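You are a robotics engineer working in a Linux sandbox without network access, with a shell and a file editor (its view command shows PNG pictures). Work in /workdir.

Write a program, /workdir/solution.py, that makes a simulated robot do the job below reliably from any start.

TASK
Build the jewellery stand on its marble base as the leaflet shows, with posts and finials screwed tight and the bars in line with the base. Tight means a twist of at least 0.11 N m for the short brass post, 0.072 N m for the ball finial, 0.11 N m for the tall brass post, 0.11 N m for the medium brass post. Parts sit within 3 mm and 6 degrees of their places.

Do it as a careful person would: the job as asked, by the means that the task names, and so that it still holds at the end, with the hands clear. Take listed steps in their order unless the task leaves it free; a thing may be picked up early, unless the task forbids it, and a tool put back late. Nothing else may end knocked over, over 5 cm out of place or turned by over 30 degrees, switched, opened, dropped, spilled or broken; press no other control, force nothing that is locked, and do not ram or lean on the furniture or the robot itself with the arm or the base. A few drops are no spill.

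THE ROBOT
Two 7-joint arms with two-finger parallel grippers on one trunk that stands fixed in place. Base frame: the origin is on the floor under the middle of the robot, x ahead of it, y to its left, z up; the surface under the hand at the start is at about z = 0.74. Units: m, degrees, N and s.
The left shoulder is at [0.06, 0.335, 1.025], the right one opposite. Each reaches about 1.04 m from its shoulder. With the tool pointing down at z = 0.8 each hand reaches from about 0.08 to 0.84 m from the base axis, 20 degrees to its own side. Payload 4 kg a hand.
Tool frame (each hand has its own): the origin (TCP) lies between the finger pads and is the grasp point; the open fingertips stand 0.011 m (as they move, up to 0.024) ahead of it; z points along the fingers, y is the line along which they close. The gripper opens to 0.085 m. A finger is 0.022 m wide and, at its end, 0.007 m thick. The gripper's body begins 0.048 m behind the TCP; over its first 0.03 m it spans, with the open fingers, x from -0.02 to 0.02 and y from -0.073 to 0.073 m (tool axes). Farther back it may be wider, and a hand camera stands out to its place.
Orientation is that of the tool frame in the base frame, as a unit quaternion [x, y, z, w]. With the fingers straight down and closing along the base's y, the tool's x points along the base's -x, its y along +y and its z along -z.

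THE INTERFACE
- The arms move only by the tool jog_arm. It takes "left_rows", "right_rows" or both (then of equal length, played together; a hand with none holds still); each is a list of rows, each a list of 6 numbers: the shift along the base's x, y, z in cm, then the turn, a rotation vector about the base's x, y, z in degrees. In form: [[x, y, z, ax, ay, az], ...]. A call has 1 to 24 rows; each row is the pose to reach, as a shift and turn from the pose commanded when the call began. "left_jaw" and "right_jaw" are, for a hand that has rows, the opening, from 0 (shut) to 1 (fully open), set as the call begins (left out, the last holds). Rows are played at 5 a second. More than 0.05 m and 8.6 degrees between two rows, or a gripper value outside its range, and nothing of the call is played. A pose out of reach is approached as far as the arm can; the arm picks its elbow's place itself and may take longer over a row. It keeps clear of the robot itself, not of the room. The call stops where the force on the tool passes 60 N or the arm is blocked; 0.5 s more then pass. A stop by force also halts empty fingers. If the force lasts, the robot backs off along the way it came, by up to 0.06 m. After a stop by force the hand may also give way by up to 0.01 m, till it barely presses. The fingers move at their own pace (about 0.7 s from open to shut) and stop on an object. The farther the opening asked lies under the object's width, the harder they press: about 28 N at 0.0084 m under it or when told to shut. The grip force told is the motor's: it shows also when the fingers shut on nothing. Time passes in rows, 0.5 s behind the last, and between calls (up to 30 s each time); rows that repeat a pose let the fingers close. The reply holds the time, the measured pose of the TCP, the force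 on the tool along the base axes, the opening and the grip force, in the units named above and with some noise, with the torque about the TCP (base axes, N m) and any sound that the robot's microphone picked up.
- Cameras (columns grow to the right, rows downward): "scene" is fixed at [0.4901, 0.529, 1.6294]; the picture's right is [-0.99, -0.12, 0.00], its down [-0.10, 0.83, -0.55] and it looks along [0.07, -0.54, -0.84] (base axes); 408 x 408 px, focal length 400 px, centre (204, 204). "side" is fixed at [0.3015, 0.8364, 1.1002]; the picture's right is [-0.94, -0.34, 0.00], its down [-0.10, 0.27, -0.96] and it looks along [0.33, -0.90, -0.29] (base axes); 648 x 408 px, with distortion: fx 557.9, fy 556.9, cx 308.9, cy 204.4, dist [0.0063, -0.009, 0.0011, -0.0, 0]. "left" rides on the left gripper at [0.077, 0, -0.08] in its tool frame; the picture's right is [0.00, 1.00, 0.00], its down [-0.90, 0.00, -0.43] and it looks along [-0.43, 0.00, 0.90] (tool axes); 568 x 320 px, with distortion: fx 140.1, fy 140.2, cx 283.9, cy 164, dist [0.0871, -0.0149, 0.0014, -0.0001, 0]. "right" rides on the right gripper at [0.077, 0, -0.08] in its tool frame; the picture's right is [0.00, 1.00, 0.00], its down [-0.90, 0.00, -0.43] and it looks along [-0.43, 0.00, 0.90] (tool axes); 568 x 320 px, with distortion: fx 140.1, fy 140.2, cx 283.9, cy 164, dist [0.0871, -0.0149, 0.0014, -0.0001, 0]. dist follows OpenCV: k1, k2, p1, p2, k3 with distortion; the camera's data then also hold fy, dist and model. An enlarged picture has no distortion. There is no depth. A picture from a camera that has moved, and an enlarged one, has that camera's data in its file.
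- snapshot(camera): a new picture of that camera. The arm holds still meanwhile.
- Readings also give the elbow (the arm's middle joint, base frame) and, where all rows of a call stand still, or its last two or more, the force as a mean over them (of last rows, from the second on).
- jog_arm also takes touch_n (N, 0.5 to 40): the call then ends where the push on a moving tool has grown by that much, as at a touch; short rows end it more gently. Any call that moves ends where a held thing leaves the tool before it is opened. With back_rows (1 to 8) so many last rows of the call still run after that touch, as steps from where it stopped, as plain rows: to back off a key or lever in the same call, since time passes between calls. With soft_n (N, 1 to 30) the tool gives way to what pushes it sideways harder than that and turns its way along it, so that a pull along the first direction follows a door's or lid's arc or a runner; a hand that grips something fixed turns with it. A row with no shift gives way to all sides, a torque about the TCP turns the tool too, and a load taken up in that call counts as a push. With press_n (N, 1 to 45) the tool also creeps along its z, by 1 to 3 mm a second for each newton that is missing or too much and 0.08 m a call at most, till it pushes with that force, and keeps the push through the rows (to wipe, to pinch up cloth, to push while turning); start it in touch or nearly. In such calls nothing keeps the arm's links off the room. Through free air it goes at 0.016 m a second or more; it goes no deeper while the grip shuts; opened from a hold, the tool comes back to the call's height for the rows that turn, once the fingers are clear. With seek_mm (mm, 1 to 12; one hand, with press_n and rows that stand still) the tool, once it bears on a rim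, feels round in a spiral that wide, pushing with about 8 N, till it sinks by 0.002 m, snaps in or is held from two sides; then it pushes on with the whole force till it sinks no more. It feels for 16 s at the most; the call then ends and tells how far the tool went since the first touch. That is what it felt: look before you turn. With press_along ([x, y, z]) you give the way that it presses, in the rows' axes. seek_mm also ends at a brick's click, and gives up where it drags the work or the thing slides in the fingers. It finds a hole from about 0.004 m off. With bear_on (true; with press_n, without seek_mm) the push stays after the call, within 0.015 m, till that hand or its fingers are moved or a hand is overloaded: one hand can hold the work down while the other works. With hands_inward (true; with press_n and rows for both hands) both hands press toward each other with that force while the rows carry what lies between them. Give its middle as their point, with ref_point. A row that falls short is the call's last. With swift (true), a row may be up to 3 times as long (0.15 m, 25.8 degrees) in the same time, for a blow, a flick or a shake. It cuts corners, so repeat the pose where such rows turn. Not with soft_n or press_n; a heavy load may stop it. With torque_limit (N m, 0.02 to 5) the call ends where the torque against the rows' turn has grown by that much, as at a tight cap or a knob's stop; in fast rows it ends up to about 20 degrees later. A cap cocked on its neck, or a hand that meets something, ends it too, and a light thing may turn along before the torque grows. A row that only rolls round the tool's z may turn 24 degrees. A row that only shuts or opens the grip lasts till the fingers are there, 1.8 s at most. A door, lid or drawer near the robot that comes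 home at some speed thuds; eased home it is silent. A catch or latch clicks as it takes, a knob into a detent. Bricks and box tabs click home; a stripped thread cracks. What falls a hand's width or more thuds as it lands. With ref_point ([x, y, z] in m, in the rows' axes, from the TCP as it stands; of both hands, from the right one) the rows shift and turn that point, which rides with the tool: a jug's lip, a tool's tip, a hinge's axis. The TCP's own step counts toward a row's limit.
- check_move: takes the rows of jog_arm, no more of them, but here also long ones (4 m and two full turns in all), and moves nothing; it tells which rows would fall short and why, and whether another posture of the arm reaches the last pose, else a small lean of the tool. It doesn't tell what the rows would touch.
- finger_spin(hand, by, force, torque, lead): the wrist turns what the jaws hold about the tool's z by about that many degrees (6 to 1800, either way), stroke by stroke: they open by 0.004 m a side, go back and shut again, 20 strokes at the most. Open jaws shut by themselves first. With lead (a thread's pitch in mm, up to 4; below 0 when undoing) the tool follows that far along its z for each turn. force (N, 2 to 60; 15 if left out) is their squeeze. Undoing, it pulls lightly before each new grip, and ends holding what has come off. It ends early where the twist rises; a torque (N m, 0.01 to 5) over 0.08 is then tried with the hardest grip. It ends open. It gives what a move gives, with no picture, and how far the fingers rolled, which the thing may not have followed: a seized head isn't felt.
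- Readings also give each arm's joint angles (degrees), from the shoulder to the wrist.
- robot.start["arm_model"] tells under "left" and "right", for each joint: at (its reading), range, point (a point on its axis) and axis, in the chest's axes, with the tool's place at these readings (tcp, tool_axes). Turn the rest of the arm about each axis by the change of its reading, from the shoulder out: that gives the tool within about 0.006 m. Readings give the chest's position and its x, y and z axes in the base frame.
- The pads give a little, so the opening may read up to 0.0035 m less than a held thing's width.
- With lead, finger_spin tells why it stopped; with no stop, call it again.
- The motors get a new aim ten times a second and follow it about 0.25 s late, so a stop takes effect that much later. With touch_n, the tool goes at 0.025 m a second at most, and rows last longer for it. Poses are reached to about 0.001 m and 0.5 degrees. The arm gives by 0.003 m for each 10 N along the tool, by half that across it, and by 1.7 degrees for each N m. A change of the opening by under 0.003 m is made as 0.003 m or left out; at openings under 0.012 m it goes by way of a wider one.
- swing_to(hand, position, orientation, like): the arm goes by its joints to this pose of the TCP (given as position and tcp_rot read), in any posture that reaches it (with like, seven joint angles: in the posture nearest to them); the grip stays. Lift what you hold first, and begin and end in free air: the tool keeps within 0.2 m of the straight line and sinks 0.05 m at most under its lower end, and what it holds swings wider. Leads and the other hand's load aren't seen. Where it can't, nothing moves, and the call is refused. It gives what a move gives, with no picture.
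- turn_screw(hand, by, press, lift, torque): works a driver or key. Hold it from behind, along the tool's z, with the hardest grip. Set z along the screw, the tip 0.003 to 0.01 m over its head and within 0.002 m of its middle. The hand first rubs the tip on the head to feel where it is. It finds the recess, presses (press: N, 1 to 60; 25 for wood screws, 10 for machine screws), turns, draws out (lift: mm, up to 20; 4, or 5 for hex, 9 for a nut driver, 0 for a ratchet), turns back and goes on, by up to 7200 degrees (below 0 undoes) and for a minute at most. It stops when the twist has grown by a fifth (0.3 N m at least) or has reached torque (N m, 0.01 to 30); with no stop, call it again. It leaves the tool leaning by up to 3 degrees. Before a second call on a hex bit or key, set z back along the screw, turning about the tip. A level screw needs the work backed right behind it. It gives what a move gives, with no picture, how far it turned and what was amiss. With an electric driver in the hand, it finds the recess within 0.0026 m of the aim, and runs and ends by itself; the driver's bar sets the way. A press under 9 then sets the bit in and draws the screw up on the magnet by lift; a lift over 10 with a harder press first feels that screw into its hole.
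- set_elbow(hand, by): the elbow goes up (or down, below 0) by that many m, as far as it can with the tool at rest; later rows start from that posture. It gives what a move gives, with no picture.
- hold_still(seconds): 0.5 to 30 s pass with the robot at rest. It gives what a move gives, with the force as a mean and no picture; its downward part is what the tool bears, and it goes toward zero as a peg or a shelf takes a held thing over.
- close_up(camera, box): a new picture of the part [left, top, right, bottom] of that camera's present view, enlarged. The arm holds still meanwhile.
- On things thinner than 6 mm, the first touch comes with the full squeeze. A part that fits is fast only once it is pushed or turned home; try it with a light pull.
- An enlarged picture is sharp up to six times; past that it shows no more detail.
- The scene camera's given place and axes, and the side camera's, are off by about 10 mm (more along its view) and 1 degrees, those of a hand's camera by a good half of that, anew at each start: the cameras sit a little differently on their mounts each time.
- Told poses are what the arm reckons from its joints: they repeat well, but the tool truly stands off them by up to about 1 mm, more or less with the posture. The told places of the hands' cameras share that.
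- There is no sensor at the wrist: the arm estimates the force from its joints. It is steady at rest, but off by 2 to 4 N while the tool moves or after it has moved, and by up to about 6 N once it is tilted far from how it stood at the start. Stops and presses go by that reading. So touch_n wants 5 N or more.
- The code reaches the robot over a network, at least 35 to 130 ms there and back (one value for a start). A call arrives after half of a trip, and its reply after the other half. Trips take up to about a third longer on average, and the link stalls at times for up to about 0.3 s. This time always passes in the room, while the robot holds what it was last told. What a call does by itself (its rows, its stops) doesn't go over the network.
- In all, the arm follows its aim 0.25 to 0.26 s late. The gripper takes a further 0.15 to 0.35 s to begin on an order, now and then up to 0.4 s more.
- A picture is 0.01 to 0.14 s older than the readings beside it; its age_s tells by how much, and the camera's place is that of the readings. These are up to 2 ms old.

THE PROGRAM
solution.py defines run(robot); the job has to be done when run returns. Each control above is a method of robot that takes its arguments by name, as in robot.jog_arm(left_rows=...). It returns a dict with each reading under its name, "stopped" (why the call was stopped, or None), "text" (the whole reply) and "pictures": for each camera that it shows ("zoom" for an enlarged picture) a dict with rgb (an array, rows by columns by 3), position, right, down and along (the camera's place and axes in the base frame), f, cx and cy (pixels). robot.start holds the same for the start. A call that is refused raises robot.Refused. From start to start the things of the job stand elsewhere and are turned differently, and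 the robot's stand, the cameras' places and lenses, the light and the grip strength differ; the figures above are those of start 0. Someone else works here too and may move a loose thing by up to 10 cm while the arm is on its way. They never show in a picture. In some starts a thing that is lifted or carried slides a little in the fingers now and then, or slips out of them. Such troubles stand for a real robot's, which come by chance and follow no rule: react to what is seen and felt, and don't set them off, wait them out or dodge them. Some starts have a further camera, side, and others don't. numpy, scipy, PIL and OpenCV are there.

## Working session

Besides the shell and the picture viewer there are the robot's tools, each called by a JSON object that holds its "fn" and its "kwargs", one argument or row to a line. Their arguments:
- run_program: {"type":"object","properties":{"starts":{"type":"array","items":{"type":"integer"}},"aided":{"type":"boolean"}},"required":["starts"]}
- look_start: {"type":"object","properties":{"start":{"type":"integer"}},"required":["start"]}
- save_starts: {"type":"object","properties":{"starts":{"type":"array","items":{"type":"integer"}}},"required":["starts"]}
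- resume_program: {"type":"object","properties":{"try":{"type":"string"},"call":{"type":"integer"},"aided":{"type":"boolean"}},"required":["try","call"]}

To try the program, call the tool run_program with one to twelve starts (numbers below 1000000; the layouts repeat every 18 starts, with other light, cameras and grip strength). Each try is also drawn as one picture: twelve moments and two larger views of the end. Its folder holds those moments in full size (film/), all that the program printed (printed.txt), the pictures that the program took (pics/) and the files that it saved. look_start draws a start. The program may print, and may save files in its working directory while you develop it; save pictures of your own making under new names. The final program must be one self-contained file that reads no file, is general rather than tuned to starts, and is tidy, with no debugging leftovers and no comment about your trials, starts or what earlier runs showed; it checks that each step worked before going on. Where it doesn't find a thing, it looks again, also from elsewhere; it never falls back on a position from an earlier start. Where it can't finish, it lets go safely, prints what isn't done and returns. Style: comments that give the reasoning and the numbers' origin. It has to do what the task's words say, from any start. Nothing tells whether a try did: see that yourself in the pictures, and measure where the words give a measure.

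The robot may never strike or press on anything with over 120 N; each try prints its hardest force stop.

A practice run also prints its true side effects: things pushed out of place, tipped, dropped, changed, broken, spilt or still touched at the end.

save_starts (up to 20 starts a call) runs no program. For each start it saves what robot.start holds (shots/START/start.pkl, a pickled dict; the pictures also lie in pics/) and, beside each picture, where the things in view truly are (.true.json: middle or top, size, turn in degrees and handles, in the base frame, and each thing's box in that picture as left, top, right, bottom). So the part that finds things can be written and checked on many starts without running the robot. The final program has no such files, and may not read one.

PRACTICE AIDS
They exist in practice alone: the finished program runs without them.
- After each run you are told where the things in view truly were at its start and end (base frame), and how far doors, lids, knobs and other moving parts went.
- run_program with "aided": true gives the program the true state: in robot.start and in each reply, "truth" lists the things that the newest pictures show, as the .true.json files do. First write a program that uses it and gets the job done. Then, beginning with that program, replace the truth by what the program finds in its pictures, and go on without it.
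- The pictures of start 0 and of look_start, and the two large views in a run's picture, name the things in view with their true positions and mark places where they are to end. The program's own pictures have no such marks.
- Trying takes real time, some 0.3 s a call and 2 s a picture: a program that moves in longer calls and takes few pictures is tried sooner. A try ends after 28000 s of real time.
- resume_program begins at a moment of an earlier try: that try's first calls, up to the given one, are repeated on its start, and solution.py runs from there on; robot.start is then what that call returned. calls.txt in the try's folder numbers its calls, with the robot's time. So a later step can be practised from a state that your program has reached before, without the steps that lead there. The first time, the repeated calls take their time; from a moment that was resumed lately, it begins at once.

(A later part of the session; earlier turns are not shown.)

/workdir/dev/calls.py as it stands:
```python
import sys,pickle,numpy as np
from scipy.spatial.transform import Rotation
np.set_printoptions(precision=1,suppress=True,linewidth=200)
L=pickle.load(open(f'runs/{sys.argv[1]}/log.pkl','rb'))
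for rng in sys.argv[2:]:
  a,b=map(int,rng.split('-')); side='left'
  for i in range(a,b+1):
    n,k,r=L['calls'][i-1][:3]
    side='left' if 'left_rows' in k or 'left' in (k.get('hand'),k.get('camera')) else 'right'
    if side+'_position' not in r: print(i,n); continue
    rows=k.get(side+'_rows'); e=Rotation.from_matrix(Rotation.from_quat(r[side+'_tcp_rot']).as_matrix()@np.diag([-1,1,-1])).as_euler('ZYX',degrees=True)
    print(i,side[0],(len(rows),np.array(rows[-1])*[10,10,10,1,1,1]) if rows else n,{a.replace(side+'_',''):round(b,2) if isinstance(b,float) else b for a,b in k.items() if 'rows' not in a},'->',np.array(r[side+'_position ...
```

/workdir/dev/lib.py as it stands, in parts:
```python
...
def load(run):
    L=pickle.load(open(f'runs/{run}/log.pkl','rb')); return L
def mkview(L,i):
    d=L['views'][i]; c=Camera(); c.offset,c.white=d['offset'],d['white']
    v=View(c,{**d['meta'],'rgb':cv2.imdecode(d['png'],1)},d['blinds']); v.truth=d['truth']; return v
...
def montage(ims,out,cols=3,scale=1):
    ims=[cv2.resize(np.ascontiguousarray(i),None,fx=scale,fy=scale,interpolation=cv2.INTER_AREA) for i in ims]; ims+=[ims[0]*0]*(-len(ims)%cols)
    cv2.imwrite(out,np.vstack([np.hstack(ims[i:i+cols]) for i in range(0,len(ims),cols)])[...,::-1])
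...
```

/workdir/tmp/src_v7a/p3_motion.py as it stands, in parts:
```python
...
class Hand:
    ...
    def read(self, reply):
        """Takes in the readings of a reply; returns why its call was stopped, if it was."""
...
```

{"fn": "run_program", "kwargs": {
  "starts": [120,121,122,123,124,125,126,127,128,129,130,131]
}}

```text
start 120: the program ran to its end; ended at 2099 s after 1231 calls; force stops 0; side effects: none; picture: runs/031_start120/film.png
truly, at the start (base frame, m): brass collar middle [0.577, 0.393, 0.75], turned -88.0 degrees; walnut bar middle [0.558, -0.22, 0.761], turned -90.0 degrees; brass collar middle [0.579, 0.333, 0.75], turned -88.0 degrees; walnut bar middle [0.605, -0.22, 0.761], turned -90.0 degrees; brass collar middle [0.582, 0.273, 0.75], turned -88.0 degrees; walnut bar middle [0.652, -0.22, 0.761], turned -90.0 degrees; ring cone middle [0.715, -0.27, 0.773], turned 8.0 degrees; ring cone middle [0.704, -0.16, 0.773], turned -90.0 degrees; ring cone middle [0.704, -0.22, 0.773], turned -90.0 degrees; trinket pot middle [0.784, -0.266, 0.758], turned -36.0 degrees; trinket pot lid middle [0.775, -0.175, 0.758], turned -90.0 degrees; short brass post middle [0.744, 0.34, 0.785], turned -88.0 degrees; ball finial middle [0.656, 0.397, 0.757], turned -88.0 degrees; tall brass post middle [0.747, 0.28, 0.82], turned -88.0 degrees; ball finial middle [0.659, 0.337, 0.757], turned -88.0 degrees; medium brass post middle [0.741, 0.4, 0.803], turned -88.0 degrees
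truly, at the end (base frame, m): brass collar middle [0.661, 0.167, 0.765], turned -88.0 degrees; walnut bar middle [0.662, 0.167, 0.84], turned -90.0 degrees; brass collar middle [0.662, 0.06, 0.765], turned -88.0 degrees; walnut bar middle [0.662, 0.06, 0.91], turned -90.0 degrees; brass collar middle [0.661, -0.047, 0.765], turned -90.0 degrees; walnut bar middle [0.663, -0.047, 0.875], turned -90.0 degrees; ring cone middle [0.715, -0.27, 0.773], turned 8.0 degrees; ring cone middle [0.704, -0.16, 0.773], turned -90.0 degrees; ring cone middle [0.704, -0.22, 0.773], turned -90.0 degrees; trinket pot middle [0.784, -0.266, 0.758], turned -36.0 degrees; trinket pot lid middle [0.775, -0.175, 0.758], turned -90.0 degrees; short brass post middle [0.662, 0.167, 0.81], turned -106.0 degrees; ball finial middle [0.662, 0.167, 0.856], turned -114.0 degrees; tall brass post middle [0.662, 0.06, 0.845], turned -84.0 degrees; ball finial middle [0.659, 0.337, 0.757], turned -88.0 degrees; medium brass post middle [0.662, -0.047, 0.828], turned -92.0 degrees
[473] Trouble: the tall post slipped out of the fingers.
[1011] Trouble: the finial slipped out of the fingers.
[1098] Trouble: not to be seen: finial.
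[1224] Trouble: not to be seen: finial.
[1343] Trouble: not to be seen: finial.
[1463] Trouble: not to be seen: finial.
[1587] Trouble: not to be seen: finial.
[1704] Trouble: not to be seen: finial.
[1825] Trouble: not to be seen: finial.
[1945] Trouble: not to be seen: finial.
[2064] Trouble: not to be seen: finial.
[2064] Not done: the right finial, tight and with its bar in line; the middle finial, tight and with its bar in line; the pink cone; the teal cone; the cream

start 121: the program ran to its end; ended at 1607 s after 995 calls; force stops 0; side effects: none; picture: runs/031_start121/film.png
truly, at the start (base frame, m): brass collar middle [0.586, 0.352, 0.75], turned -92.0 degrees; walnut bar middle [0.558, -0.27, 0.761], turned -90.0 degrees; brass collar middle [0.584, 0.292, 0.75], turned -92.0 degrees; walnut bar middle [0.605, -0.27, 0.761], turned -90.0 degrees; brass collar middle [0.582, 0.232, 0.75], turned -92.0 degrees; walnut bar middle [0.652, -0.27, 0.761], turned -90.0 degrees; ring cone middle [0.704, -0.33, 0.773], turned -90.0 degrees; ring cone middle [0.704, -0.21, 0.773], turned -90.0 degrees; ring cone middle [0.704, -0.27, 0.773], turned -90.0 degrees; trinket pot middle [0.787, -0.289, 0.758], turned 93.0 degrees; trinket pot lid middle [0.762, -0.217, 0.758], turned 101.0 degrees; short brass post middle [0.749, 0.287, 0.785], turned -92.0 degrees; ball finial middle [0.666, 0.35, 0.757], turned -92.0 degrees; tall brass post middle [0.747, 0.227, 0.82], turned -92.0 degrees; ball finial middle [0.664, 0.29, 0.757], turned -92.0 degrees; medium brass post middle [0.751, 0.347, 0.803], turned -92.0 degrees
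truly, at the end (base frame, m): brass collar middle [0.663, 0.117, 0.765], turned -91.0 degrees; walnut bar middle [0.663, 0.117, 0.84], turned -90.0 degrees; brass collar middle [0.664, 0.01, 0.765], turned -121.0 degrees; walnut bar middle [0.663, 0.01, 0.91], turned -90.0 degrees; brass collar middle [0.664, -0.097, 0.765], turned 149.0 degrees; walnut bar middle [0.663, -0.097, 0.875], turned -90.0 degrees; ring cone middle [0.584, 0.115, 0.788], turned -29.0 degrees; ring cone middle [0.584, 0.068, 0.788], turned -125.0 degrees; ring cone middle [0.585, 0.021, 0.788], turned -90.0 degrees; trinket pot middle [0.585, -0.069, 0.773], turned 93.0 degrees; trinket pot lid middle [0.586, -0.069, 0.793], turned 125.0 degrees; short brass post middle [0.662, 0.117, 0.81], turned -119.0 degrees; ball finial middle [0.662, 0.117, 0.856], turned -112.0 degrees; tall brass post middle [0.663, 0.01, 0.845], turned -118.0 degrees; ball finial middle [0.663, 0.01, 0.926], turned -112.0 degrees; medium brass post middle [0.664, -0.097, 0.828], turned -121.0 degrees
[1607] The stand is built.

start 122: the program ran to its end; ended at 2195 s after 1392 calls; force stops 0; side effects: none; picture: runs/031_start122/film.png
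truly, at the start (base frame, m): brass collar middle [0.531, 0.355, 0.75], turned -95.0 degrees; walnut bar middle [0.508, -0.27, 0.761], turned -90.0 degrees; brass collar middle [0.526, 0.296, 0.75], turned -95.0 degrees; walnut bar middle [0.555, -0.27, 0.761], turned -90.0 degrees; brass collar middle [0.52, 0.236, 0.75], turned -95.0 degrees; walnut bar middle [0.602, -0.27, 0.761], turned -90.0 degrees; ring cone middle [0.654, -0.33, 0.773], turned -90.0 degrees; ring cone middle [0.654, -0.21, 0.773], turned -90.0 degrees; ring cone middle [0.654, -0.27, 0.773], turned -90.0 degrees; trinket pot middle [0.725, -0.315, 0.758], turned -90.0 degrees; trinket pot lid middle [0.725, -0.225, 0.758], turned -90.0 degrees; short brass post middle [0.69, 0.281, 0.785], turned -95.0 degrees; ball finial middle [0.611, 0.348, 0.757], turned -95.0 degrees; tall brass post middle [0.685, 0.221, 0.82], turned -95.0 degrees; ball finial middle [0.605, 0.289, 0.757], turned -95.0 degrees; medium brass post middle [0.695, 0.341, 0.803], turned -95.0 degrees
truly, at the end (base frame, m): brass collar middle [0.569, 0.032, 0.765], turned -137.0 degrees; walnut bar middle [0.569, 0.033, 0.84], turned -138.0 degrees; brass collar middle [0.49, -0.038, 0.765], turned -172.0 degrees; walnut bar middle [0.489, -0.039, 0.91], turned -140.0 degrees; brass collar middle [0.41, -0.111, 0.765], turned -134.0 degrees; walnut bar middle [0.41, -0.109, 0.875], turned -138.0 degrees; ring cone middle [0.516, 0.09, 0.788], turned -15.0 degrees; ring cone middle [0.48, 0.058, 0.788], turned -15.0 degrees; ring cone middle [0.445, 0.026, 0.788], turned -64.0 degrees; trinket pot middle [0.379, -0.035, 0.773], turned -88.0 degrees; trinket pot lid middle [0.38, -0.035, 0.793], turned -67.0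 degrees; short brass post middle [0.569, 0.033, 0.81], turned 179.0 degrees; ball finial middle [0.569, 0.033, 0.856], turned -124.0 degrees; tall brass post middle [0.49, -0.039, 0.845], turned -114.0 degrees; ball finial middle [0.49, -0.039, 0.926], turned -121.0 degrees; medium brass post middle [0.41, -0.111, 0.828], turned -132.0 degrees
[394] Trouble: the medium post does not sit on the collar.
[462] Trouble: the medium post slipped out of the fingers.
[610] Trouble: the medium post slipped out of the fingers.
[684] Trouble: the medium post slipped out of the fingers.
[834] Trouble: the collar is not where it was expected.
[2094] Trouble: the lid slipped out of the fingers.
[2195] The stand is built.

start 123: the program ran to its end; ended at 2302 s after 1338 calls; force stops 0; side effects: none; picture: runs/031_start123/film.png
truly, at the start (base frame, m): brass collar middle [0.587, 0.244, 0.75], turned -89.0 degrees; walnut bar middle [0.558, -0.37, 0.761], turned -90.0 degrees; brass collar middle [0.588, 0.184, 0.75], turned -89.0 degrees; walnut bar middle [0.605, -0.37, 0.761], turned -90.0 degrees; brass collar middle [0.59, 0.124, 0.75], turned -89.0 degrees; walnut bar middle [0.648, -0.427, 0.761], turned -82.0 degrees; ring cone middle [0.704, -0.43, 0.773], turned -90.0 degrees; ring cone middle [0.704, -0.31, 0.773], turned -90.0 degrees; ring cone middle [0.704, -0.37, 0.773], turned -90.0 degrees; trinket pot middle [0.775, -0.415, 0.758], turned -90.0 degrees; trinket pot lid middle [0.768, -0.353, 0.758], turned 176.0 degrees; short brass post middle [0.753, 0.188, 0.785], turned -89.0 degrees; ball finial middle [0.667, 0.246, 0.757], turned -89.0 degrees; tall brass post middle [0.755, 0.128, 0.82], turned -89.0 degrees;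 ball finial middle [0.668, 0.186, 0.757], turned -89.0 degrees; medium brass post middle [0.752, 0.248, 0.803], turned -89.0 degrees
truly, at the end (base frame, m): brass collar middle [0.663, 0.017, 0.765], turned -76.0 degrees; walnut bar middle [0.662, 0.016, 0.84], turned -90.0 degrees; brass collar middle [0.662, -0.09, 0.765], turned -149.0 degrees; walnut bar middle [0.662, -0.091, 0.91], turned -92.0 degrees; brass collar middle [0.662, -0.198, 0.765], turned -90.0 degrees; walnut bar middle [0.661, -0.197, 0.875], turned -93.0 degrees; ring cone middle [0.584, 0.015, 0.788], turned -104.0 degrees; ring cone middle [0.584, -0.033, 0.788], turned -135.0 degrees; ring cone middle [0.584, -0.08, 0.788], turned -15.0 degrees; trinket pot middle [0.583, -0.169, 0.773], turned -90.0 degrees; trinket pot lid middle [0.584, -0.17, 0.793], turned -168.0 degrees; short brass post middle [0.662, 0.017, 0.81], turned -112.0 degrees; ball finial middle [0.662, 0.017, 0.856], turned -115.0 degrees; tall brass post middle [0.662, -0.09, 0.845], turned -102.0 degrees; ball finial middle [0.662, -0.09, 0.926], turned -116.0 degrees; medium brass post middle [0.662, -0.197, 0.828], turned -101.0 degrees
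[126] Trouble: the collar slipped out of the fingers.
[1437] Trouble: the bar on the medium post does not stay in line.
[2034] Trouble: the pink cone slipped out of the fingers.
[2302] The stand is built.

start 124: the program ran to its end; ended at 1650 s after 1058 calls; force stops 0; side effects: none; picture: runs/031_start124/film.png
truly, at the start (base frame, m): brass collar middle [0.57, 0.4, 0.75], turned -90.0 degrees; walnut bar middle [0.558, -0.22, 0.761], turned -90.0 degrees; brass collar middle [0.57, 0.34, 0.75], turned -90.0 degrees; walnut bar middle [0.605, -0.22, 0.761], turned -90.0 degrees; brass collar middle [0.57, 0.28, 0.75], turned -90.0 degrees; walnut bar middle [0.652, -0.22, 0.761], turned -90.0 degrees; ring cone middle [0.704, -0.28, 0.773], turned -90.0 degrees; ring cone middle [0.704, -0.16, 0.773], turned -90.0 degrees; ring cone middle [0.703, -0.237, 0.773], turned -115.0 degrees; trinket pot middle [0.775, -0.265, 0.758], turned -90.0 degrees; trinket pot lid middle [0.775, -0.175, 0.758], turned -90.0 degrees; short brass post middle [0.735, 0.34, 0.785], turned -90.0 degrees; ball finial middle [0.65, 0.4, 0.757], turned -90.0 degrees; tall brass post middle [0.735, 0.28, 0.82], turned -90.0 degrees; ball finial middle [0.65, 0.34, 0.757], turned -90.0 degrees; medium brass post middle [0.735, 0.4, 0.803], turned -90.0 degrees
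truly, at the end (base frame, m): brass collar middle [0.662, 0.168, 0.765], turned -90.0 degrees; walnut bar middle [0.661, 0.168, 0.84], turned -90.0 degrees; brass collar middle [0.662, 0.061, 0.765], turned -90.0 degrees; walnut bar middle [0.662, 0.06, 0.91], turned -90.0 degrees; brass collar middle [0.662, -0.046, 0.765], turned -90.0 degrees; walnut bar middle [0.662, -0.047, 0.875], turned -90.0 degrees; ring cone middle [0.584, 0.165, 0.788], turned -165.0 degrees; ring cone middle [0.584, 0.119, 0.788], turned -135.0 degrees; ring cone middle [0.584, 0.072, 0.788], turned -25.0 degrees; trinket pot middle [0.584, -0.019, 0.773], turned -46.0 degrees; trinket pot lid middle [0.584, -0.019, 0.793], turned -120.0 degrees; short brass post middle [0.662, 0.167, 0.81], turned -116.0 degrees; ball finial middle [0.662, 0.167, 0.856], turned -114.0 degrees; tall brass post middle [0.662, 0.06, 0.845], turned -113.0 degrees; ball finial middle [0.662, 0.06, 0.926], turned -111.0 degrees; medium brass post middle [0.662, -0.047, 0.828], turned -117.0 degrees
[1491] Trouble: the pot is not where it was expected.
[1650] The stand is built.

start 125: the program ran to its end; ended at 1645 s after 1038 calls; force stops 0; side effects: none; picture: runs/031_start125/film.png
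truly, at the start (base frame, m): brass collar middle [0.526, 0.396, 0.75], turned -87.0 degrees; walnut bar middle [0.508, -0.22, 0.761], turned -90.0 degrees; brass collar middle [0.529, 0.336, 0.75], turned -87.0 degrees; walnut bar middle [0.555, -0.22, 0.761], turned -90.0 degrees; brass collar middle [0.532, 0.276, 0.75], turned -87.0 degrees; walnut bar middle [0.602, -0.22, 0.761], turned -90.0 degrees; ring cone middle [0.669, -0.281, 0.773], turned -128.0 degrees; ring cone middle [0.654, -0.16, 0.773], turned -90.0 degrees; ring cone middle [0.654, -0.22, 0.773], turned -90.0 degrees; trinket pot middle [0.725, -0.265, 0.758], turned -90.0 degrees; trinket pot lid middle [0.716, -0.195, 0.758], turned -173.0 degrees; short brass post middle [0.694, 0.343, 0.785], turned -87.0 degrees; ball finial middle [0.606, 0.399, 0.757], turned -87.0 degrees; tall brass post middle [0.696, 0.283, 0.82], turned -87.0 degrees; ball finial middle [0.609, 0.339, 0.757], turned -87.0 degrees; medium brass post middle [0.691, 0.403, 0.803], turned -87.0 degrees
truly, at the end (base frame, m): brass collar middle [0.612, 0.167, 0.765], turned -89.0 degrees; walnut bar middle [0.612, 0.167, 0.84], turned -90.0 degrees; brass collar middle [0.612, 0.06, 0.765], turned -88.0 degrees; walnut bar middle [0.612, 0.06, 0.91], turned -92.0 degrees; brass collar middle [0.613, -0.047, 0.765], turned -88.0 degrees; walnut bar middle [0.612, -0.048, 0.875], turned -91.0 degrees; ring cone middle [0.534, 0.165, 0.788], turned -144.0 degrees; ring cone middle [0.534, 0.119, 0.788], turned -120.0 degrees; ring cone middle [0.534, 0.071, 0.788], turned -30.0 degrees; trinket pot middle [0.535, -0.021, 0.773], turned -90.0 degrees; trinket pot lid middle [0.535, -0.021, 0.793], turned -173.0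 degrees; short brass post middle [0.612, 0.167, 0.81], turned -110.0 degrees; ball finial middle [0.612, 0.167, 0.856], turned -114.0 degrees; tall brass post middle [0.612, 0.06, 0.845], turned -98.0 degrees; ball finial middle [0.612, 0.06, 0.926], turned -101.0 degrees; medium brass post middle [0.612, -0.047, 0.828], turned -106.0 degrees
[175] Trouble: the collar is not where it was expected.
[1645] The stand is built.

start 126: the program ran to its end; ended at 1513 s after 984 calls; force stops 0; side effects: none; picture: runs/031_start126/film.png
truly, at the start (base frame, m): brass collar middle [0.537, 0.35, 0.75], turned -90.0 degrees; walnut bar middle [0.508, -0.27, 0.761], turned -90.0 degrees; brass collar middle [0.537, 0.29, 0.75], turned -90.0 degrees; walnut bar middle [0.555, -0.27, 0.761], turned -90.0 degrees; brass collar middle [0.537, 0.23, 0.75], turned -90.0 degrees; walnut bar middle [0.602, -0.27, 0.761], turned -90.0 degrees; ring cone middle [0.654, -0.33, 0.773], turned -90.0 degrees; ring cone middle [0.654, -0.21, 0.773], turned -90.0 degrees; ring cone middle [0.67, -0.28, 0.773], turned -68.0 degrees; trinket pot middle [0.725, -0.315, 0.758], turned -90.0 degrees; trinket pot lid middle [0.725, -0.225, 0.758], turned -90.0 degrees; short brass post middle [0.702, 0.29, 0.785], turned -90.0 degrees; ball finial middle [0.617, 0.35, 0.757], turned -90.0 degrees; tall brass post middle [0.702, 0.23, 0.82], turned -90.0 degrees; ball finial middle [0.617, 0.29, 0.757], turned -90.0 degrees; medium brass post middle [0.702, 0.35, 0.803], turned -90.0 degrees
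truly, at the end (base frame, m): brass collar middle [0.611, 0.117, 0.765], turned -90.0 degrees; walnut bar middle [0.612, 0.117, 0.84], turned -90.0 degrees; brass collar middle [0.612, 0.01, 0.765], turned -90.0 degrees; walnut bar middle [0.611, 0.011, 0.91], turned -91.0 degrees; brass collar middle [0.612, -0.097, 0.765], turned -90.0 degrees; walnut bar middle [0.612, -0.096, 0.875], turned -90.0 degrees; ring cone middle [0.534, 0.116, 0.788], turned -165.0 degrees; ring cone middle [0.534, 0.068, 0.788], turned -120.0 degrees; ring cone middle [0.534, 0.022, 0.788], turned 37.0 degrees; trinket pot middle [0.534, -0.069, 0.773], turned -76.0 degrees; trinket pot lid middle [0.534, -0.07, 0.793], turned -89.0 degrees; short brass post middle [0.612, 0.117, 0.81], turned -113.0 degrees; ball finial middle [0.612, 0.117, 0.856], turned -115.0 degrees; tall brass post middle [0.612, 0.01, 0.845], turned -114.0 degrees; ball finial middle [0.612, 0.01, 0.926], turned -111.0 degrees; medium brass post middle [0.612, -0.097, 0.828], turned -108.0 degrees
[1513] The stand is built.

start 127: the program ran to its end; ended at 2574 s after 1506 calls; force stops 0; side effects: js finial2 is still touched; picture: runs/031_start127/film.png
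truly, at the start (base frame, m): brass collar middle [0.524, 0.343, 0.75], turned -94.0 degrees; walnut bar middle [0.508, -0.27, 0.761], turned -90.0 degrees; brass collar middle [0.521, 0.283, 0.75], turned -94.0 degrees; walnut bar middle [0.552, -0.323, 0.761], turned 81.0 degrees; brass collar middle [0.517, 0.223, 0.75], turned -94.0 degrees; walnut bar middle [0.602, -0.27, 0.761], turned -90.0 degrees; ring cone middle [0.657, -0.32, 0.773], turned 135.0 degrees; ring cone middle [0.654, -0.21, 0.773], turned -90.0 degrees; ring cone middle [0.654, -0.27, 0.773], turned -90.0 degrees; trinket pot middle [0.725, -0.315, 0.758], turned -90.0 degrees; trinket pot lid middle [0.739, -0.206, 0.758], turned -101.0 degrees; short brass post middle [0.685, 0.272, 0.785], turned -94.0 degrees; ball finial middle [0.604, 0.338, 0.757], turned -94.0 degrees; tall brass post middle [0.682, 0.212, 0.82], turned -94.0 degrees; ball finial middle [0.601, 0.278, 0.757], turned -94.0 degrees; medium brass post middle [0.689, 0.332, 0.803], turned -94.0 degrees
truly, at the end (base frame, m): brass collar middle [0.611, 0.117, 0.765], turned -90.0 degrees; walnut bar middle [0.611, 0.118, 0.84], turned -90.0 degrees; brass collar middle [0.611, 0.009, 0.765], turned -123.0 degrees; walnut bar middle [0.611, 0.01, 0.91], turned 90.0 degrees; brass collar middle [0.612, -0.097, 0.765], turned -15.0 degrees; walnut bar middle [0.612, -0.096, 0.875], turned -90.0 degrees; ring cone middle [0.657, -0.32, 0.773], turned 135.0 degrees; ring cone middle [0.654, -0.21, 0.773], turned -90.0 degrees; ring cone middle [0.654, -0.27, 0.773], turned -90.0 degrees; trinket pot middle [0.725, -0.315, 0.758], turned -90.0 degrees; trinket pot lid middle [0.739, -0.206, 0.758], turned -101.0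 degrees; short brass post middle [0.611, 0.117, 0.81], turned -116.0 degrees; ball finial middle [0.611, 0.117, 0.856], turned -120.0 degrees; tall brass post middle [0.612, 0.01, 0.845], turned -120.0 degrees; ball finial middle [0.6, 0.278, 0.757], turned -94.0 degrees; medium brass post middle [0.612, -0.097, 0.828], turned -100.0 degrees
[194] Trouble: the collar slipped out of the fingers.
[264] Trouble: the fingers did not meet the collar.
[362] Trouble: not to be seen: collar.
[492] Trouble: not to be seen: collar.
[615] Trouble: not to be seen: collar.
[1031] Trouble: the tall post slipped out of the fingers.
[1543] Trouble: the finial slipped out of the fingers.
[1617] Trouble: the finial slipped out of the fingers.
[1706] Trouble: not to be seen: finial.
[1826] Trouble: not to be seen: finial.
[1944] Trouble: not to be seen: finial.
[2063] Trouble: not to be seen: finial.
[2179] Trouble: not to be seen: finial.
[2298] Trouble: not to be seen: finial.
[2420] Trouble: not to be seen: finial.
[2538] Trouble: not to be seen: finial.
[2538] Not done: the right finial, tight and with its bar in line; the middle finial, tight and with its bar in line; the pink cone; the teal cone; the cream

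start 128: the program ran to its end; ended at 1942 s after 1239 calls; force stops 0; side effects: none; picture: runs/031_start128/film.png
truly, at the start (base frame, m): brass collar middle [0.538, 0.347, 0.75], turned -91.0 degrees; walnut bar middle [0.508, -0.27, 0.761], turned -90.0 degrees; brass collar middle [0.537, 0.287, 0.75], turned -91.0 degrees; walnut bar middle [0.555, -0.27, 0.761], turned -90.0 degrees; brass collar middle [0.536, 0.227, 0.75], turned -91.0 degrees; walnut bar middle [0.602, -0.27, 0.761], turned -90.0 degrees; ring cone middle [0.654, -0.33, 0.773], turned -90.0 degrees; ring cone middle [0.654, -0.21, 0.773], turned -90.0 degrees; ring cone middle [0.749, -0.095, 0.749], turned -34.0 degrees; trinket pot middle [0.725, -0.315, 0.758], turned -90.0 degrees; trinket pot lid middle [0.725, -0.225, 0.758], turned -90.0 degrees; short brass post middle [0.702, 0.284, 0.785], turned -91.0 degrees; ball finial middle [0.618, 0.345, 0.757], turned -91.0 degrees; tall brass post middle [0.701, 0.224, 0.82], turned -91.0 degrees; ball finial middle [0.617, 0.285, 0.757], turned -91.0 degrees; medium brass post middle [0.703, 0.344, 0.803], turned -91.0 degrees
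truly, at the end (base frame, m): brass collar middle [0.612, 0.117, 0.765], turned -90.0 degrees; walnut bar middle [0.612, 0.118, 0.84], turned -90.0 degrees; brass collar middle [0.613, 0.009, 0.765], turned -90.0 degrees; walnut bar middle [0.613, 0.011, 0.91], turned -90.0 degrees; brass collar middle [0.613, -0.096, 0.765], turned -92.0 degrees; walnut bar middle [0.613, -0.096, 0.875], turned -93.0 degrees; ring cone middle [0.534, 0.115, 0.788], turned -165.0 degrees; ring cone middle [0.535, 0.069, 0.788], turned 175.0 degrees; ring cone middle [0.535, 0.021, 0.788], turned -130.0 degrees; trinket pot middle [0.535, -0.07, 0.773], turned 21.0 degrees; trinket pot lid middle [0.536, -0.07, 0.793], turned -91.0 degrees; short brass post middle [0.612, 0.117, 0.81], turned -114.0 degrees; ball finial middle [0.612, 0.117, 0.856], turned -117.0 degrees; tall brass post middle [0.612, 0.01, 0.845], turned -114.0 degrees; ball finial middle [0.612, 0.01, 0.926], turned -127.0 degrees; medium brass post middle [0.612, -0.097, 0.828], turned -105.0 degrees
[188] Trouble: the collar slipped out of the fingers.
[338] Trouble: the collar slipped out of the fingers.
[1711] Trouble: the teal cone slipped out of the fingers.
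[1942] The stand is built.

start 129: the program ran to its end; ended at 2758 s after 1619 calls; force stops 0; side effects: none; picture: runs/031_start129/film.png
truly, at the start (base frame, m): brass collar middle [0.577, 0.39, 0.75], turned -91.0 degrees; walnut bar middle [0.558, -0.22, 0.761], turned -90.0 degrees; brass collar middle [0.576, 0.33, 0.75], turned -91.0 degrees; walnut bar middle [0.605, -0.22, 0.761], turned -90.0 degrees; brass collar middle [0.574, 0.27, 0.75], turned -91.0 degrees; walnut bar middle [0.652, -0.22, 0.761], turned -90.0 degrees; ring cone middle [0.704, -0.28, 0.773], turned -90.0 degrees; ring cone middle [0.704, -0.16, 0.773], turned -90.0 degrees; ring cone middle [0.704, -0.22, 0.773], turned -90.0 degrees; trinket pot middle [0.775, -0.265, 0.758], turned -90.0 degrees; trinket pot lid middle [0.775, -0.175, 0.758], turned -90.0 degrees; short brass post middle [0.741, 0.327, 0.785], turned -91.0 degrees; ball finial middle [0.657, 0.389, 0.757], turned -91.0 degrees; tall brass post middle [0.739, 0.267, 0.82], turned -91.0 degrees; ball finial middle [0.656, 0.329, 0.757], turned -91.0 degrees; medium brass post middle [0.742, 0.387, 0.803], turned -91.0 degrees
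truly, at the end (base frame, m): brass collar middle [0.661, 0.166, 0.765], turned -90.0 degrees; walnut bar middle [0.662, 0.168, 0.84], turned -90.0 degrees; brass collar middle [0.662, 0.06, 0.765], turned -106.0 degrees; walnut bar middle [0.662, 0.06, 0.91], turned -92.0 degrees; brass collar middle [0.661, -0.046, 0.765], turned -92.0 degrees; walnut bar middle [0.662, -0.046, 0.875], turned -92.0 degrees; ring cone middle [0.583, 0.165, 0.788], turned -165.0 degrees; ring cone middle [0.584, 0.119, 0.788], turned -120.0 degrees; ring cone middle [0.584, 0.072, 0.788], turned -90.0 degrees; trinket pot middle [0.585, -0.02, 0.773], turned -90.0 degrees; trinket pot lid middle [0.585, -0.02, 0.793], turned -90.0 degrees; short brass post middle [0.662, 0.167, 0.81], turned -110.0 degrees; ball finial middle [0.662, 0.167, 0.856], turned -111.0 degrees; tall brass post middle [0.662, 0.06, 0.845], turned -120.0 degrees; ball finial middle [0.662, 0.06, 0.926], turned -115.0 degrees; medium brass post middle [0.662, -0.047, 0.828], turned -106.0 degrees
[1380] Trouble: the bar on the medium post does not stay in line.
[1781] Trouble: the bar on the medium post does not stay in line.
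[2162] Trouble: the bar on the medium post does not stay in line.
[2758] The stand is built.

start 130: the program ran to its end; ended at 1563 s after 986 calls; force stops 0; side effects: none; picture: runs/031_start130/film.png
truly, at the start (base frame, m): brass collar middle [0.57, 0.3, 0.75], turned -90.0 degrees; walnut bar middle [0.558, -0.32, 0.761], turned -90.0 degrees; brass collar middle [0.57, 0.24, 0.75], turned -90.0 degrees; walnut bar middle [0.605, -0.32, 0.761], turned -90.0 degrees; brass collar middle [0.57, 0.18, 0.75], turned -90.0 degrees; walnut bar middle [0.652, -0.32, 0.761], turned -90.0 degrees; ring cone middle [0.704, -0.38, 0.773], turned -90.0 degrees; ring cone middle [0.704, -0.26, 0.773], turned -90.0 degrees; ring cone middle [0.704, -0.32, 0.773], turned -90.0 degrees; trinket pot middle [0.775, -0.365, 0.758], turned -90.0 degrees; trinket pot lid middle [0.775, -0.275, 0.758], turned -90.0 degrees; short brass post middle [0.735, 0.24, 0.785], turned -90.0 degrees; ball finial middle [0.65, 0.3, 0.757], turned -90.0 degrees; tall brass post middle [0.735, 0.18, 0.82], turned -90.0 degrees; ball finial middle [0.65, 0.24, 0.757], turned -90.0 degrees; medium brass post middle [0.735, 0.3, 0.803], turned -90.0 degrees
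truly, at the end (base frame, m): brass collar middle [0.661, 0.068, 0.765], turned -90.0 degrees; walnut bar middle [0.661, 0.068, 0.84], turned -90.0 degrees; brass collar middle [0.662, -0.038, 0.765], turned -60.0 degrees; walnut bar middle [0.662, -0.039, 0.91], turned -90.0 degrees; brass collar middle [0.663, -0.146, 0.765], turned -90.0 degrees; walnut bar middle [0.663, -0.145, 0.875], turned -90.0 degrees; ring cone middle [0.583, 0.066, 0.788], turned -165.0 degrees; ring cone middle [0.584, 0.018, 0.788], turned -120.0 degrees; ring cone middle [0.583, -0.028, 0.788], turned -90.0 degrees; trinket pot middle [0.584, -0.12, 0.773], turned -91.0 degrees; trinket pot lid middle [0.584, -0.12, 0.793], turned -75.0 degrees; short brass post middle [0.661, 0.068, 0.81], turned -114.0 degrees; ball finial middle [0.661, 0.068, 0.856], turned -114.0 degrees; tall brass post middle [0.662, -0.039, 0.845], turned -116.0 degrees; ball finial middle [0.662, -0.039, 0.926], turned -122.0 degrees; medium brass post middle [0.662, -0.146, 0.828], turned -111.0 degrees
[1563] The stand is built.

start 131: the program ran to its end; ended at 1553 s after 987 calls; force stops 0; side effects: none; picture: runs/031_start131/film.png
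truly, at the start (base frame, m): brass collar middle [0.541, 0.357, 0.75], turned -93.0 degrees; walnut bar middle [0.508, -0.27, 0.761], turned -90.0 degrees; brass collar middle [0.538, 0.297, 0.75], turned -93.0 degrees; walnut bar middle [0.55, -0.315, 0.761], turned 79.0 degrees; brass collar middle [0.534, 0.237, 0.75], turned -93.0 degrees; walnut bar middle [0.602, -0.27, 0.761], turned -90.0 degrees; ring cone middle [0.654, -0.33, 0.773], turned -90.0 degrees; ring cone middle [0.654, -0.21, 0.773], turned -90.0 degrees; ring cone middle [0.654, -0.27, 0.773], turned -90.0 degrees; trinket pot middle [0.725, -0.315, 0.758], turned -90.0 degrees; trinket pot lid middle [0.713, -0.213, 0.758], turned 6.0 degrees; short brass post middle [0.702, 0.287, 0.785], turned -93.0 degrees; ball finial middle [0.621, 0.352, 0.757], turned -93.0 degrees; tall brass post middle [0.699, 0.228, 0.82], turned -93.0 degrees; ball finial middle [0.618, 0.292, 0.757], turned -93.0 degrees; medium brass post middle [0.706, 0.347, 0.803], turned -93.0 degrees
truly, at the end (base frame, m): brass collar middle [0.612, 0.117, 0.765], turned -93.0 degrees; walnut bar middle [0.612, 0.117, 0.84], turned -90.0 degrees; brass collar middle [0.612, 0.01, 0.765], turned -123.0 degrees; walnut bar middle [0.611, 0.01, 0.91], turned 89.0 degrees; brass collar middle [0.613, -0.097, 0.765], turned -93.0 degrees; walnut bar middle [0.612, -0.097, 0.875], turned -90.0 degrees; ring cone middle [0.534, 0.115, 0.788], turned -165.0 degrees; ring cone middle [0.534, 0.068, 0.788], turned -120.0 degrees; ring cone middle [0.534, 0.022, 0.788], turned 0.0 degrees; trinket pot middle [0.535, -0.07, 0.773], turned -75.0 degrees; trinket pot lid middle [0.534, -0.07, 0.793], turned 37.0 degrees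; short brass post middle [0.612, 0.117, 0.81], turned -119.0 degrees; ball finial middle [0.612, 0.117, 0.856], turned -118.0 degrees; tall brass post middle [0.612, 0.01, 0.845], turned -122.0 degrees; ball finial middle [0.612, 0.01, 0.926], turned -118.0 degrees; medium brass post middle [0.612, -0.097, 0.828], turned -123.0 degrees
[1553] The stand is built.
```

```bash
cd /workdir; r=runs/031_start122; awk '/STEP 6/,/STEP 8/' $r/log.txt | grep -v e_marble | cut -c1-210
```

```text
[ 222  329.1] STEP 6 the medium post, tight
[ 227  334.4]   at medium post z62 [0.78 0.98] [208 189] moved [-0.2  0.4 -0.4] 
[ 231  340.2]   at_load medium post z63 [1.] [116] moved [-0.  -0.8 -0.7] 
[ 232  341.5] FETCHED medium post left tilt 6 > 6 shift 0 roll 0 bite 14.6 yaw 210 w 0.0155
[ 238  349.0]   at collar z65 [0.98 0.89] [159 158] moved [ 0.6 -1.1 -0.2] 
[ 240  350.2]   at_load medium post z66 [0.99] [91] moved [ 0.2 -0.4 -0.5] 
[ 242  352.7]     stopped in row 1 (left hand): TOUCH ([0.6127, -0.0987, 0.8699], [0.0, -0.6, -0.2])
[ 243  353.8]     stopped in row 1 (left hand): TOUCH ([0.611, -0.0979, 0.866], [-2.5, 2.1, -2.8])
[ 245  357.1]   holds False
[ 250  362.8]   at collar z68 [0.96 0.87] [159 159] moved [-0.2  0.5 -0. ] 
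[ 252  364.0]   at_load medium post z69 [1.] [92] moved [-0.1 -0.4 -0.1] 
[ 254  366.5]     stopped in row 1 (left hand): TOUCH ([0.6108, -0.0978, 0.866], [-1.3, 1.2, 0.1])
[ 257  386.3]   holds True
[ 257  386.3] INSERTED True [-5.7 -0.5 -1.8]
[ 264  394.0]   at medium post z71 [0.88 0.9 ] [135  84] moved [-5.4 -0.8 -0.3] 
[ 264  394.0] PRINT Trouble: the medium post does not sit on the collar.
[ 291  422.9] SURVEY [0.5706 0.0088] -1.4 [('tray', [0.606, 0.288], -5), ('tray', [0.62, -0.27], 1), ('leaflet', [0.785, 0.009], 0)]
[ 291  422.9]    medium post [ 0.612 -0.097  0.831] 
[ 296  452.5]   at medium post z85 [0.99 1.  ] [166 106] moved [-4.7 -1.3 -0.5] 
[ 301  459.1]   at_load medium post z86 [1.] [102] moved [-0.4  0.4 -0.6] 
[ 304  461.9] PRINT Trouble: the medium post slipped out of the fingers.
[ 370  558.5] SURVEY [0.573  0.0025] -1.5 [('tray', [0.606, 0.288], -5), ('tray', [0.62, -0.27], 1), ('leaflet', [0.785, 0.009], 0)]
[ 370  558.5]    medium post [ 0.61  -0.106  0.818] 
[ 375  594.1]   at medium post z118 [0.96 0.97] [141 148] moved [-0.2  0.7 12.3] 
[ 380  598.5]   at medium post z120 [0.95 0.99] [156 151] moved [ 0.2 -0.1 -0.3] 
[ 384  603.5]   at_load medium post z121 [1.] [97] moved [-0.4  0.  -0.1] 
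[ 387  606.2] FETCHED medium post right tilt 0 > 0 shift 0 roll 0 bite 14.0 yaw 195 w 0.016
[ 391  610.4] PRINT Trouble: the medium post slipped out of the fingers.
[ 419  643.1] SURVEY [ 0.5718 -0.014 ] -0.5 [('tray', [0.606, 0.288], -5), ('tray', [0.62, -0.27], 1), ('leaflet', [0.785, 0.009], 0)]
[ 419  643.1]    medium post [ 0.611 -0.122  0.818] 
[ 424  672.3]   at medium post z136 [0.96 0.99] [165  85] moved [-0.7  0.7 11.6] 
[ 429  677.1]   at medium post z138 [0.96 0.99] [156 150] moved [0.6 0.4 0.3] 
[ 433  682.1]   at_load medium post z139 [0.99] [91] moved [-1.  -0.3  0.7] 
[ 435  684.0] PRINT Trouble: the medium post slipped out of the fingers.
[ 501  779.3] SURVEY [ 0.5723 -0.0203] -0.9 [('tray', [0.606, 0.288], -5), ('tray', [0.62, -0.272], 1), ('leaflet', [0.785, 0.008], 0)]
[ 501  779.3]    medium post [ 0.611 -0.129  0.818] 
[ 506  816.9]   at medium post z171 [0.9  0.69] [166 143] moved [0.4 1.6 7.7] 
[ 511  822.4]   at medium post z173 [0.96 0.96] [144 144] moved [-0.7  0.2  1.9] 
[ 516  828.6]   at_load medium post z174 [0.95] [87] moved [-1.   1.4  2.4] 
[ 518  830.5] FETCHED medium post right tilt 0 > 0 shift 0 roll 0 bite 14.0 yaw 135 w 0.0155
[ 522  833.5]   at collar z176 [0. 0.] [154 170] moved [0. 0. 0.] 
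[ 522  833.5] PRINT Trouble: the collar is not where it was expected.
[ 527  839.6]     stopped in row 1 (right hand): TOUCH ([0.4121, -0.0989, 0.8613], [0.6, 0.9, -14.4])
[ 593  935.5] SURVEY [ 0.4696 -0.0033] -47.6 [('tray', [0.606, 0.288], -5), ('tray', [0.62, -0.272], 1), ('leaflet', [0.785, 0.009], 0)]
[ 593  935.5]    medium post [ 0.417 -0.106  0.818] 
[ 598  970.1]   at medium post z208 [0.68 0.71] [168 158] moved [0.9 2.4 8.9] 
[ 604  975.7]   at medium post z210 [0.96 0.98] [160 162] moved [-0.3 -0.7  1.9] 
[ 609  981.5]   at_load medium post z211 [1.] [88] moved [-1.4 -0.7  2.1] 
[ 610  982.8] FETCHED medium post right tilt 0 > 0 shift 0 roll 0 bite 14.0 yaw 210 w 0.016
[ 614  985.4]   at collar z213 [0.94 0.95] [181 166] moved [-7.  -5.4 -0. ] 
[ 616  986.3]   at_load medium post z214 [0.99] [128] moved [-0.8 -1.5  1.4] 
[ 618  988.9]     stopped in row 1 (right hand): TOUCH ([0.4088, -0.1125, 0.8644], [0.2, -0.2, 0.7])
[ 620  991.7]     stopped in row 1 (right hand): TOUCH ([0.4077, -0.1116, 0.8646], [-1.4, -0.5, -0.6])
[ 620  991.7]   holds True
[ 620  991.7] INSERTED True [-0.4 -0.1 -3.3]
[ 626  997.2]   at medium post z216 [0.93 0.97] [ 84 140] moved [ 0.2  0.6 -0.2] 
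[ 626  997.2]   stroke right (np.int64(355), np.int64(70))
[ 632 1005.3]   at medium post z218 [0.94 0.98] [157 161] moved [-0.1 -0.1 -0.6] 
[ 656 1068.9]     fingers rolled: 2.0 | strokes: 2 | stopped: the twist at the wrist rose to the torque asked for
[ 657 1069.9]   tight True
[ 659 1072.3] STEP 7 the tall post, tight
[ 666 1084.4]   at tall post z220 [0.77 0.99] [224 175] moved [ 0.1  0.5 -0.1] 
[ 670 1090.2]   at_load tall post z221 [0.99] [162] moved [-0.7 -0.7 -0.5] 
[ 671 1091.3] FETCHED tall post left tilt 0 > 0 shift 0 roll 0 bite 14.0 yaw 180 w 0.016
[ 675 1095.3]   at collar z223 [0.91 0.86] [139 139] moved [-6.6 -6.6 -0. ] 
[ 677 1096.5]   at_load tall post z224 [1.] [123] moved [-0.9 -0.4 -0.6] 
[ 679 1099.0]     stopped in row 1 (left hand): TOUCH ([0.4897, -0.0388, 0.9023], [-0.4, 0.8, 1.2])
[ 681 1102.0]     stopped in row 1 (left hand): TOUCH ([0.4895, -0.0387, 0.9021], [0.0, 0.7, -1.7])
[ 681 1102.0]   holds True
[ 681 1102.0] INSERTED True [ 0.2 -0.5 -0.2]
[ 687 1107.5]   at tall post z226 [0.98 1.  ] [152 138] moved [-0.9 -0.2 -0.8] 
[ 687 1107.5]   stroke left (np.int64(285), np.int64(-5))
[ 692 1113.9]   at tall post z228 [0.98 0.95] [132 139] moved [ 0.  -0.1 -0.4] 
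[ 715 1178.2]     fingers rolled: 2.0 | strokes: 2 | stopped: the twist at the wrist rose to the torque asked for
[ 716 1179.3]   tight True
[ 718 1181.8] STEP 8 the left bar
```

```bash
cd /workdir && for s in 120 127; do echo == $s; awk '/STEP 12/,0' runs/031_start$s/log.txt | grep -v e_marble | cut -c1-200 | head -24; done; for s in 123 129; do echo == $s; grep -E "skew|STEP 1[1239]|STEP 2|tight|PRINT" runs/031_start$s/log.txt | awk '/STEP 11/,0' | cut -c15-60 | tr -s ' ' | tr '\n' ';' ; echo; done
```

```text
== 120
[ 624  992.1] STEP 12 the right finial, tight and with its bar in line
[ 630  999.5]   at finial z137 [0.99 0.98] [179 157] moved [ 0.4 -0.  -0.5] 
[ 634 1004.4]   at_load finial z138 [0.98] [120] moved [-0.2 -0.3 -0.6] 
[ 635 1005.5] FETCHED finial left tilt 12 > 12 shift 0 roll 0 bite 10.0 yaw 105 w 0.0207
[ 638 1010.6]     heard: thud | stopped in row 1 (left hand): the held thing left the tool ([0.5818, -0.0159, 0.93], [0.3, -0.7, 0.3])
[ 638 1010.6] PRINT Trouble: the finial slipped out of the fingers.
[ 640 1013.0]     heard: thud ([0.5817, -0.0156, 0.9702], [0.3, 0.1, -0.8])
[ 703 1098.2] PRINT Trouble: not to be seen: finial.
[ 769 1224.2] PRINT Trouble: not to be seen: finial.
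[ 835 1343.0] PRINT Trouble: not to be seen: finial.
[ 901 1463.2] PRINT Trouble: not to be seen: finial.
[ 967 1587.3] PRINT Trouble: not to be seen: finial.
[1033 1704.5] PRINT Trouble: not to be seen: finial.
[1099 1825.0] PRINT Trouble: not to be seen: finial.
[1164 1944.7] PRINT Trouble: not to be seen: finial.
[1229 2064.3] PRINT Trouble: not to be seen: finial.
[1229 2064.3] PRINT Not done: the right finial, tight and with its bar in line; the middle finial, tight and with its bar in line; the pink cone; the teal cone; the cream cone; the pot; the lid; the l
[1231 2099.4] cpu 539 rss 484
== 127
[ 920 1527.9] STEP 12 the right finial, tight and with its bar in line
[ 926 1535.5]   at finial z263 [0.98 1.  ] [165 159] moved [ 0.1  0.2 -0.2] 
[ 930 1539.8]   at_load finial z264 [0.95] [133] moved [-0.2  0.  -0.3] 
[ 931 1541.0] FETCHED finial left tilt 6 > 6 shift 0 roll 0 bite 10.0 yaw 60 w 0.0211
[ 932 1542.9]     heard: thud | stopped in row 5 (left hand): the held thing left the tool ([0.5972, 0.2203, 0.9579], [1.2, -0.4, 0.5])
[ 932 1542.9] PRINT Trouble: the finial slipped out of the fingers.
[ 959 1572.8] SURVEY [0.573  0.0104] 0.0 [('tray', [0.6, 0.278], -3), ('tray', [0.62, -0.27], 0), ('leaflet', [0.773, 0.049], 4)]
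[ 959 1572.8]    finial [0.558 0.254 0.757] 
[ 965 1597.0]   at finial LYING -39 pitch 17.5 z278 [1. 1.] [168 167] moved [ 1.6  0.5 -2.2] 
[ 970 1605.1]   at finial LYING -39 pitch 17.5 z280 [1. 1.] [212 172] moved [ 0.5 -0.2 -0.3] 
[ 974 1609.4]   at_load finial z281 [0.32] [165] moved [2.9 5.4 3. ] 
[ 975 1610.5] FETCHED finial left tilt 0 > -7 shift 0 roll 0 bite 9.5 yaw 61 w 0.024
[ 977 1617.0]     stopped in row 1 (left hand): TOUCH ([0.4155, 0.1104, 0.7649], [0.1, 0.2, 1.0])
[ 977 1617.0] PRINT Trouble: the finial slipped out of the fingers.
[1042 1706.1] PRINT Trouble: not to be seen: finial.
[1108 1825.9] PRINT Trouble: not to be seen: finial.
[1174 1944.1] PRINT Trouble: not to be seen: finial.
[1240 2063.3] PRINT Trouble: not to be seen: finial.
[1306 2179.3] PRINT Trouble: not to be seen: finial.
[1372 2297.5] PRINT Trouble: not to be seen: finial.
[1438 2419.6] PRINT Trouble: not to be seen: finial.
[1503 2537.7] PRINT Trouble: not to be seen: finial.
[1503 2537.7] PRINT Not done: the right finial, tight and with its bar in line; the middle finial, tight and with its bar in line; the pink cone; the teal cone; the cream cone; the pot; the lid; the l
[1506 2574.1] cpu 788 rss 507
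== 123
STEP 11 the left finial, tight and with its ba; tight True; skew -21.1 ; tight True; skew -0.5 ;STEP 12 the right finial, tight and with its b; tight True; skew -8.7 ; tight True; skew -7.7 ; tight True; skew -10.5 ; tight True; skew -5.3 ; tight True; skew -4.8 ; tight True; skew -4.9 ;PRINT Trouble: the bar on the medium post does; tight True; skew -4.4 ; tight True; skew -2.7 ;STEP 13 the middle finial, tight and with its ; tight True; skew -10.7 ; tight True; skew -10.3 ; tight True; skew -9.0 ; tight True; skew -5.8 ; tight True; skew -6.5 ; tight True; skew -1.7 ;PRINT Trouble: the pink cone slipped out of th;STEP 19 the last check of the right bar; skew -2.4 ;STEP 20 the last check of the middle bar; skew -1.6 ;STEP 21 the last check of the left bar; skew 0.1 ;STEP 22 taking the hands away;PRINT The stand is built.;
== 129
STEP 11 the left finial, tight and with its ba; tight True; skew -17.1 ; tight True; skew -0.5 ;STEP 12 the right finial, tight and with its b; tight True; skew -18.4 ; tight True; skew -10.2 ; tight True; skew -14.0 ; tight True; skew -12.7 ; tight True; skew -7.8 ; tight True; skew -11.6 ;PRINT Trouble: the bar on the medium post does; tight True; skew -6.2 ; tight True; skew -8.3 ; tight True; skew -7.8 ; tight True; skew -5.9 ; tight True; skew -5.8 ; tight True; skew -8.3 ;PRINT Trouble: the bar on the medium post does; tight True; skew -5.8 ; tight True; skew -5.9 ; tight True; skew -5.3 ; tight True; skew -6.0 ; tight True; skew -5.8 ; tight True; skew -5.4 ;PRINT Trouble: the bar on the medium post does; tight True; skew -4.3 ; tight True; skew -1.5 ;STEP 13 the middle finial, tight and with its ; tight True; skew -16.8 ; tight True; skew -2.2 ;STEP 19 the last check of the right bar; skew -1.5 ;STEP 20 the last check of the middle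 bar; skew -2.2 ;STEP 21 the last check of the left bar; skew -0.0 ;STEP 22 taking the hands away;PRINT The stand is built.;
```

```bash
cd /workdir && python dev/calls.py 031_start127 968-982 2>&1 | cut -c1-250; cat > tmp/z.py <<'E'
exec(open('dev/lib.py').read())
L=load('031_start127')
ims=[mkview(L,i).rgb for i in (279,280,281,282,283,290)]
montage(ims,'tmp/a.png',2,0.9)
E
python tmp/z.py; ls runs/031_start127/film | head -20
```

```text
968 close_up
969 l (2, array([-76.6, -14.7,   0.2,   0.1,   0. ,  -0. ])) {} -> [560.1 253.6 809. ] [61.1 -0.2 -0.1] F [1.4 0.7 0.1] w 0.0319 0.1  j7 
970 close_up
971 l (1, array([  0.6,  -0. , -33. ,  -0. ,   0.1,   0.3])) {'touch_n': 6} -> [561.2 254.  774.8] [61.1 -0.1  0.1] F [0.3 0.7 1.3] w 0.0319 0.1  j7 
972 l (1, array([-0.1,  0. , -3.8, -0. , -0. ,  0.1])) {} -> [561.2 254.  771.6] [61.1 -0.2  0. ] F [0.2 0.8 1.6] w 0.0319 0.0  j7 
973 l (1, array([0, 0, 0, 0, 0, 0])) {'jaw': 0.0} -> [561.2 253.8 772.1] [61.1 -0.2  0. ] F [0.  0.3 2.4] w 0.0244 29.0  j7 
974 close_up
975 l (2, array([-0.1,  0.1, 29.8, -0.1,  0. ,  0.1])) {} -> [560.9 254.  801.1] [61.1 -0.1  0.1] F [ 0.3  0.2 -0.7] w 0.024 28.9  j7 
976 l (18, array([-145.4, -143.4,   -4.4,    8. ,    5.7,  128.5])) {} -> [415.6 110.8 797. ] [-170.1   -7.7   -0.2] F [ 2.   2.  -0.7] w 0.024 28.9  j7 
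977 l (1, array([ -0. ,  -0.1, -33. ,  -0.1,   0.1,   0. ])) {'touch_n': 6} -> [415.5 110.4 764.9] [-169.8   -7.7   -0.1] F [0.1 0.2 1. ] w 0.0 23.1 stopped in row 1 (left h j7 
978 l (1, array([0, 0, 0, 0, 0, 0])) {'jaw': 0.12} -> [415.5 110.5 765.3] [-169.8   -7.7   -0.1] F [0.2 0.7 1.8] w 0.01 0.1  j7 
979 l (3, array([ 0. ,  0.1, 40.3, -0. , -0. , -0. ])) {} -> [415.4 111.2 805.4] [-169.8   -7.7   -0.1] F [1.6 0.  0.5] w 0.01 0.0  j7 
980 l (12, array([214.5, 339.3, 194.7,   1.6, -19.7, -10.1])) {} -> [ 630.4  450.6 1000.3] [179.9  11.6   0.2] F [ 0.6  0.9 -0.4] w 0.01 0.1  j7 
981 close_up
982 l (5, array([  -0.1, -180.2,   -0.1,    0.1,   -0.1,    0. ])) {} -> [ 629.7  270.  1000. ] [180.   11.8   0. ] F [0.9 1.5 0.9] w 0.01 0.1  j7 
00_0s.png
01_50s.png
02_128s.png
03_179s.png
04_319s.png
05_552s.png
06_864s.png
07_1137s.png
08_1405s.png
09_1639s.png
10_2095s.png
11_2574s.png
```

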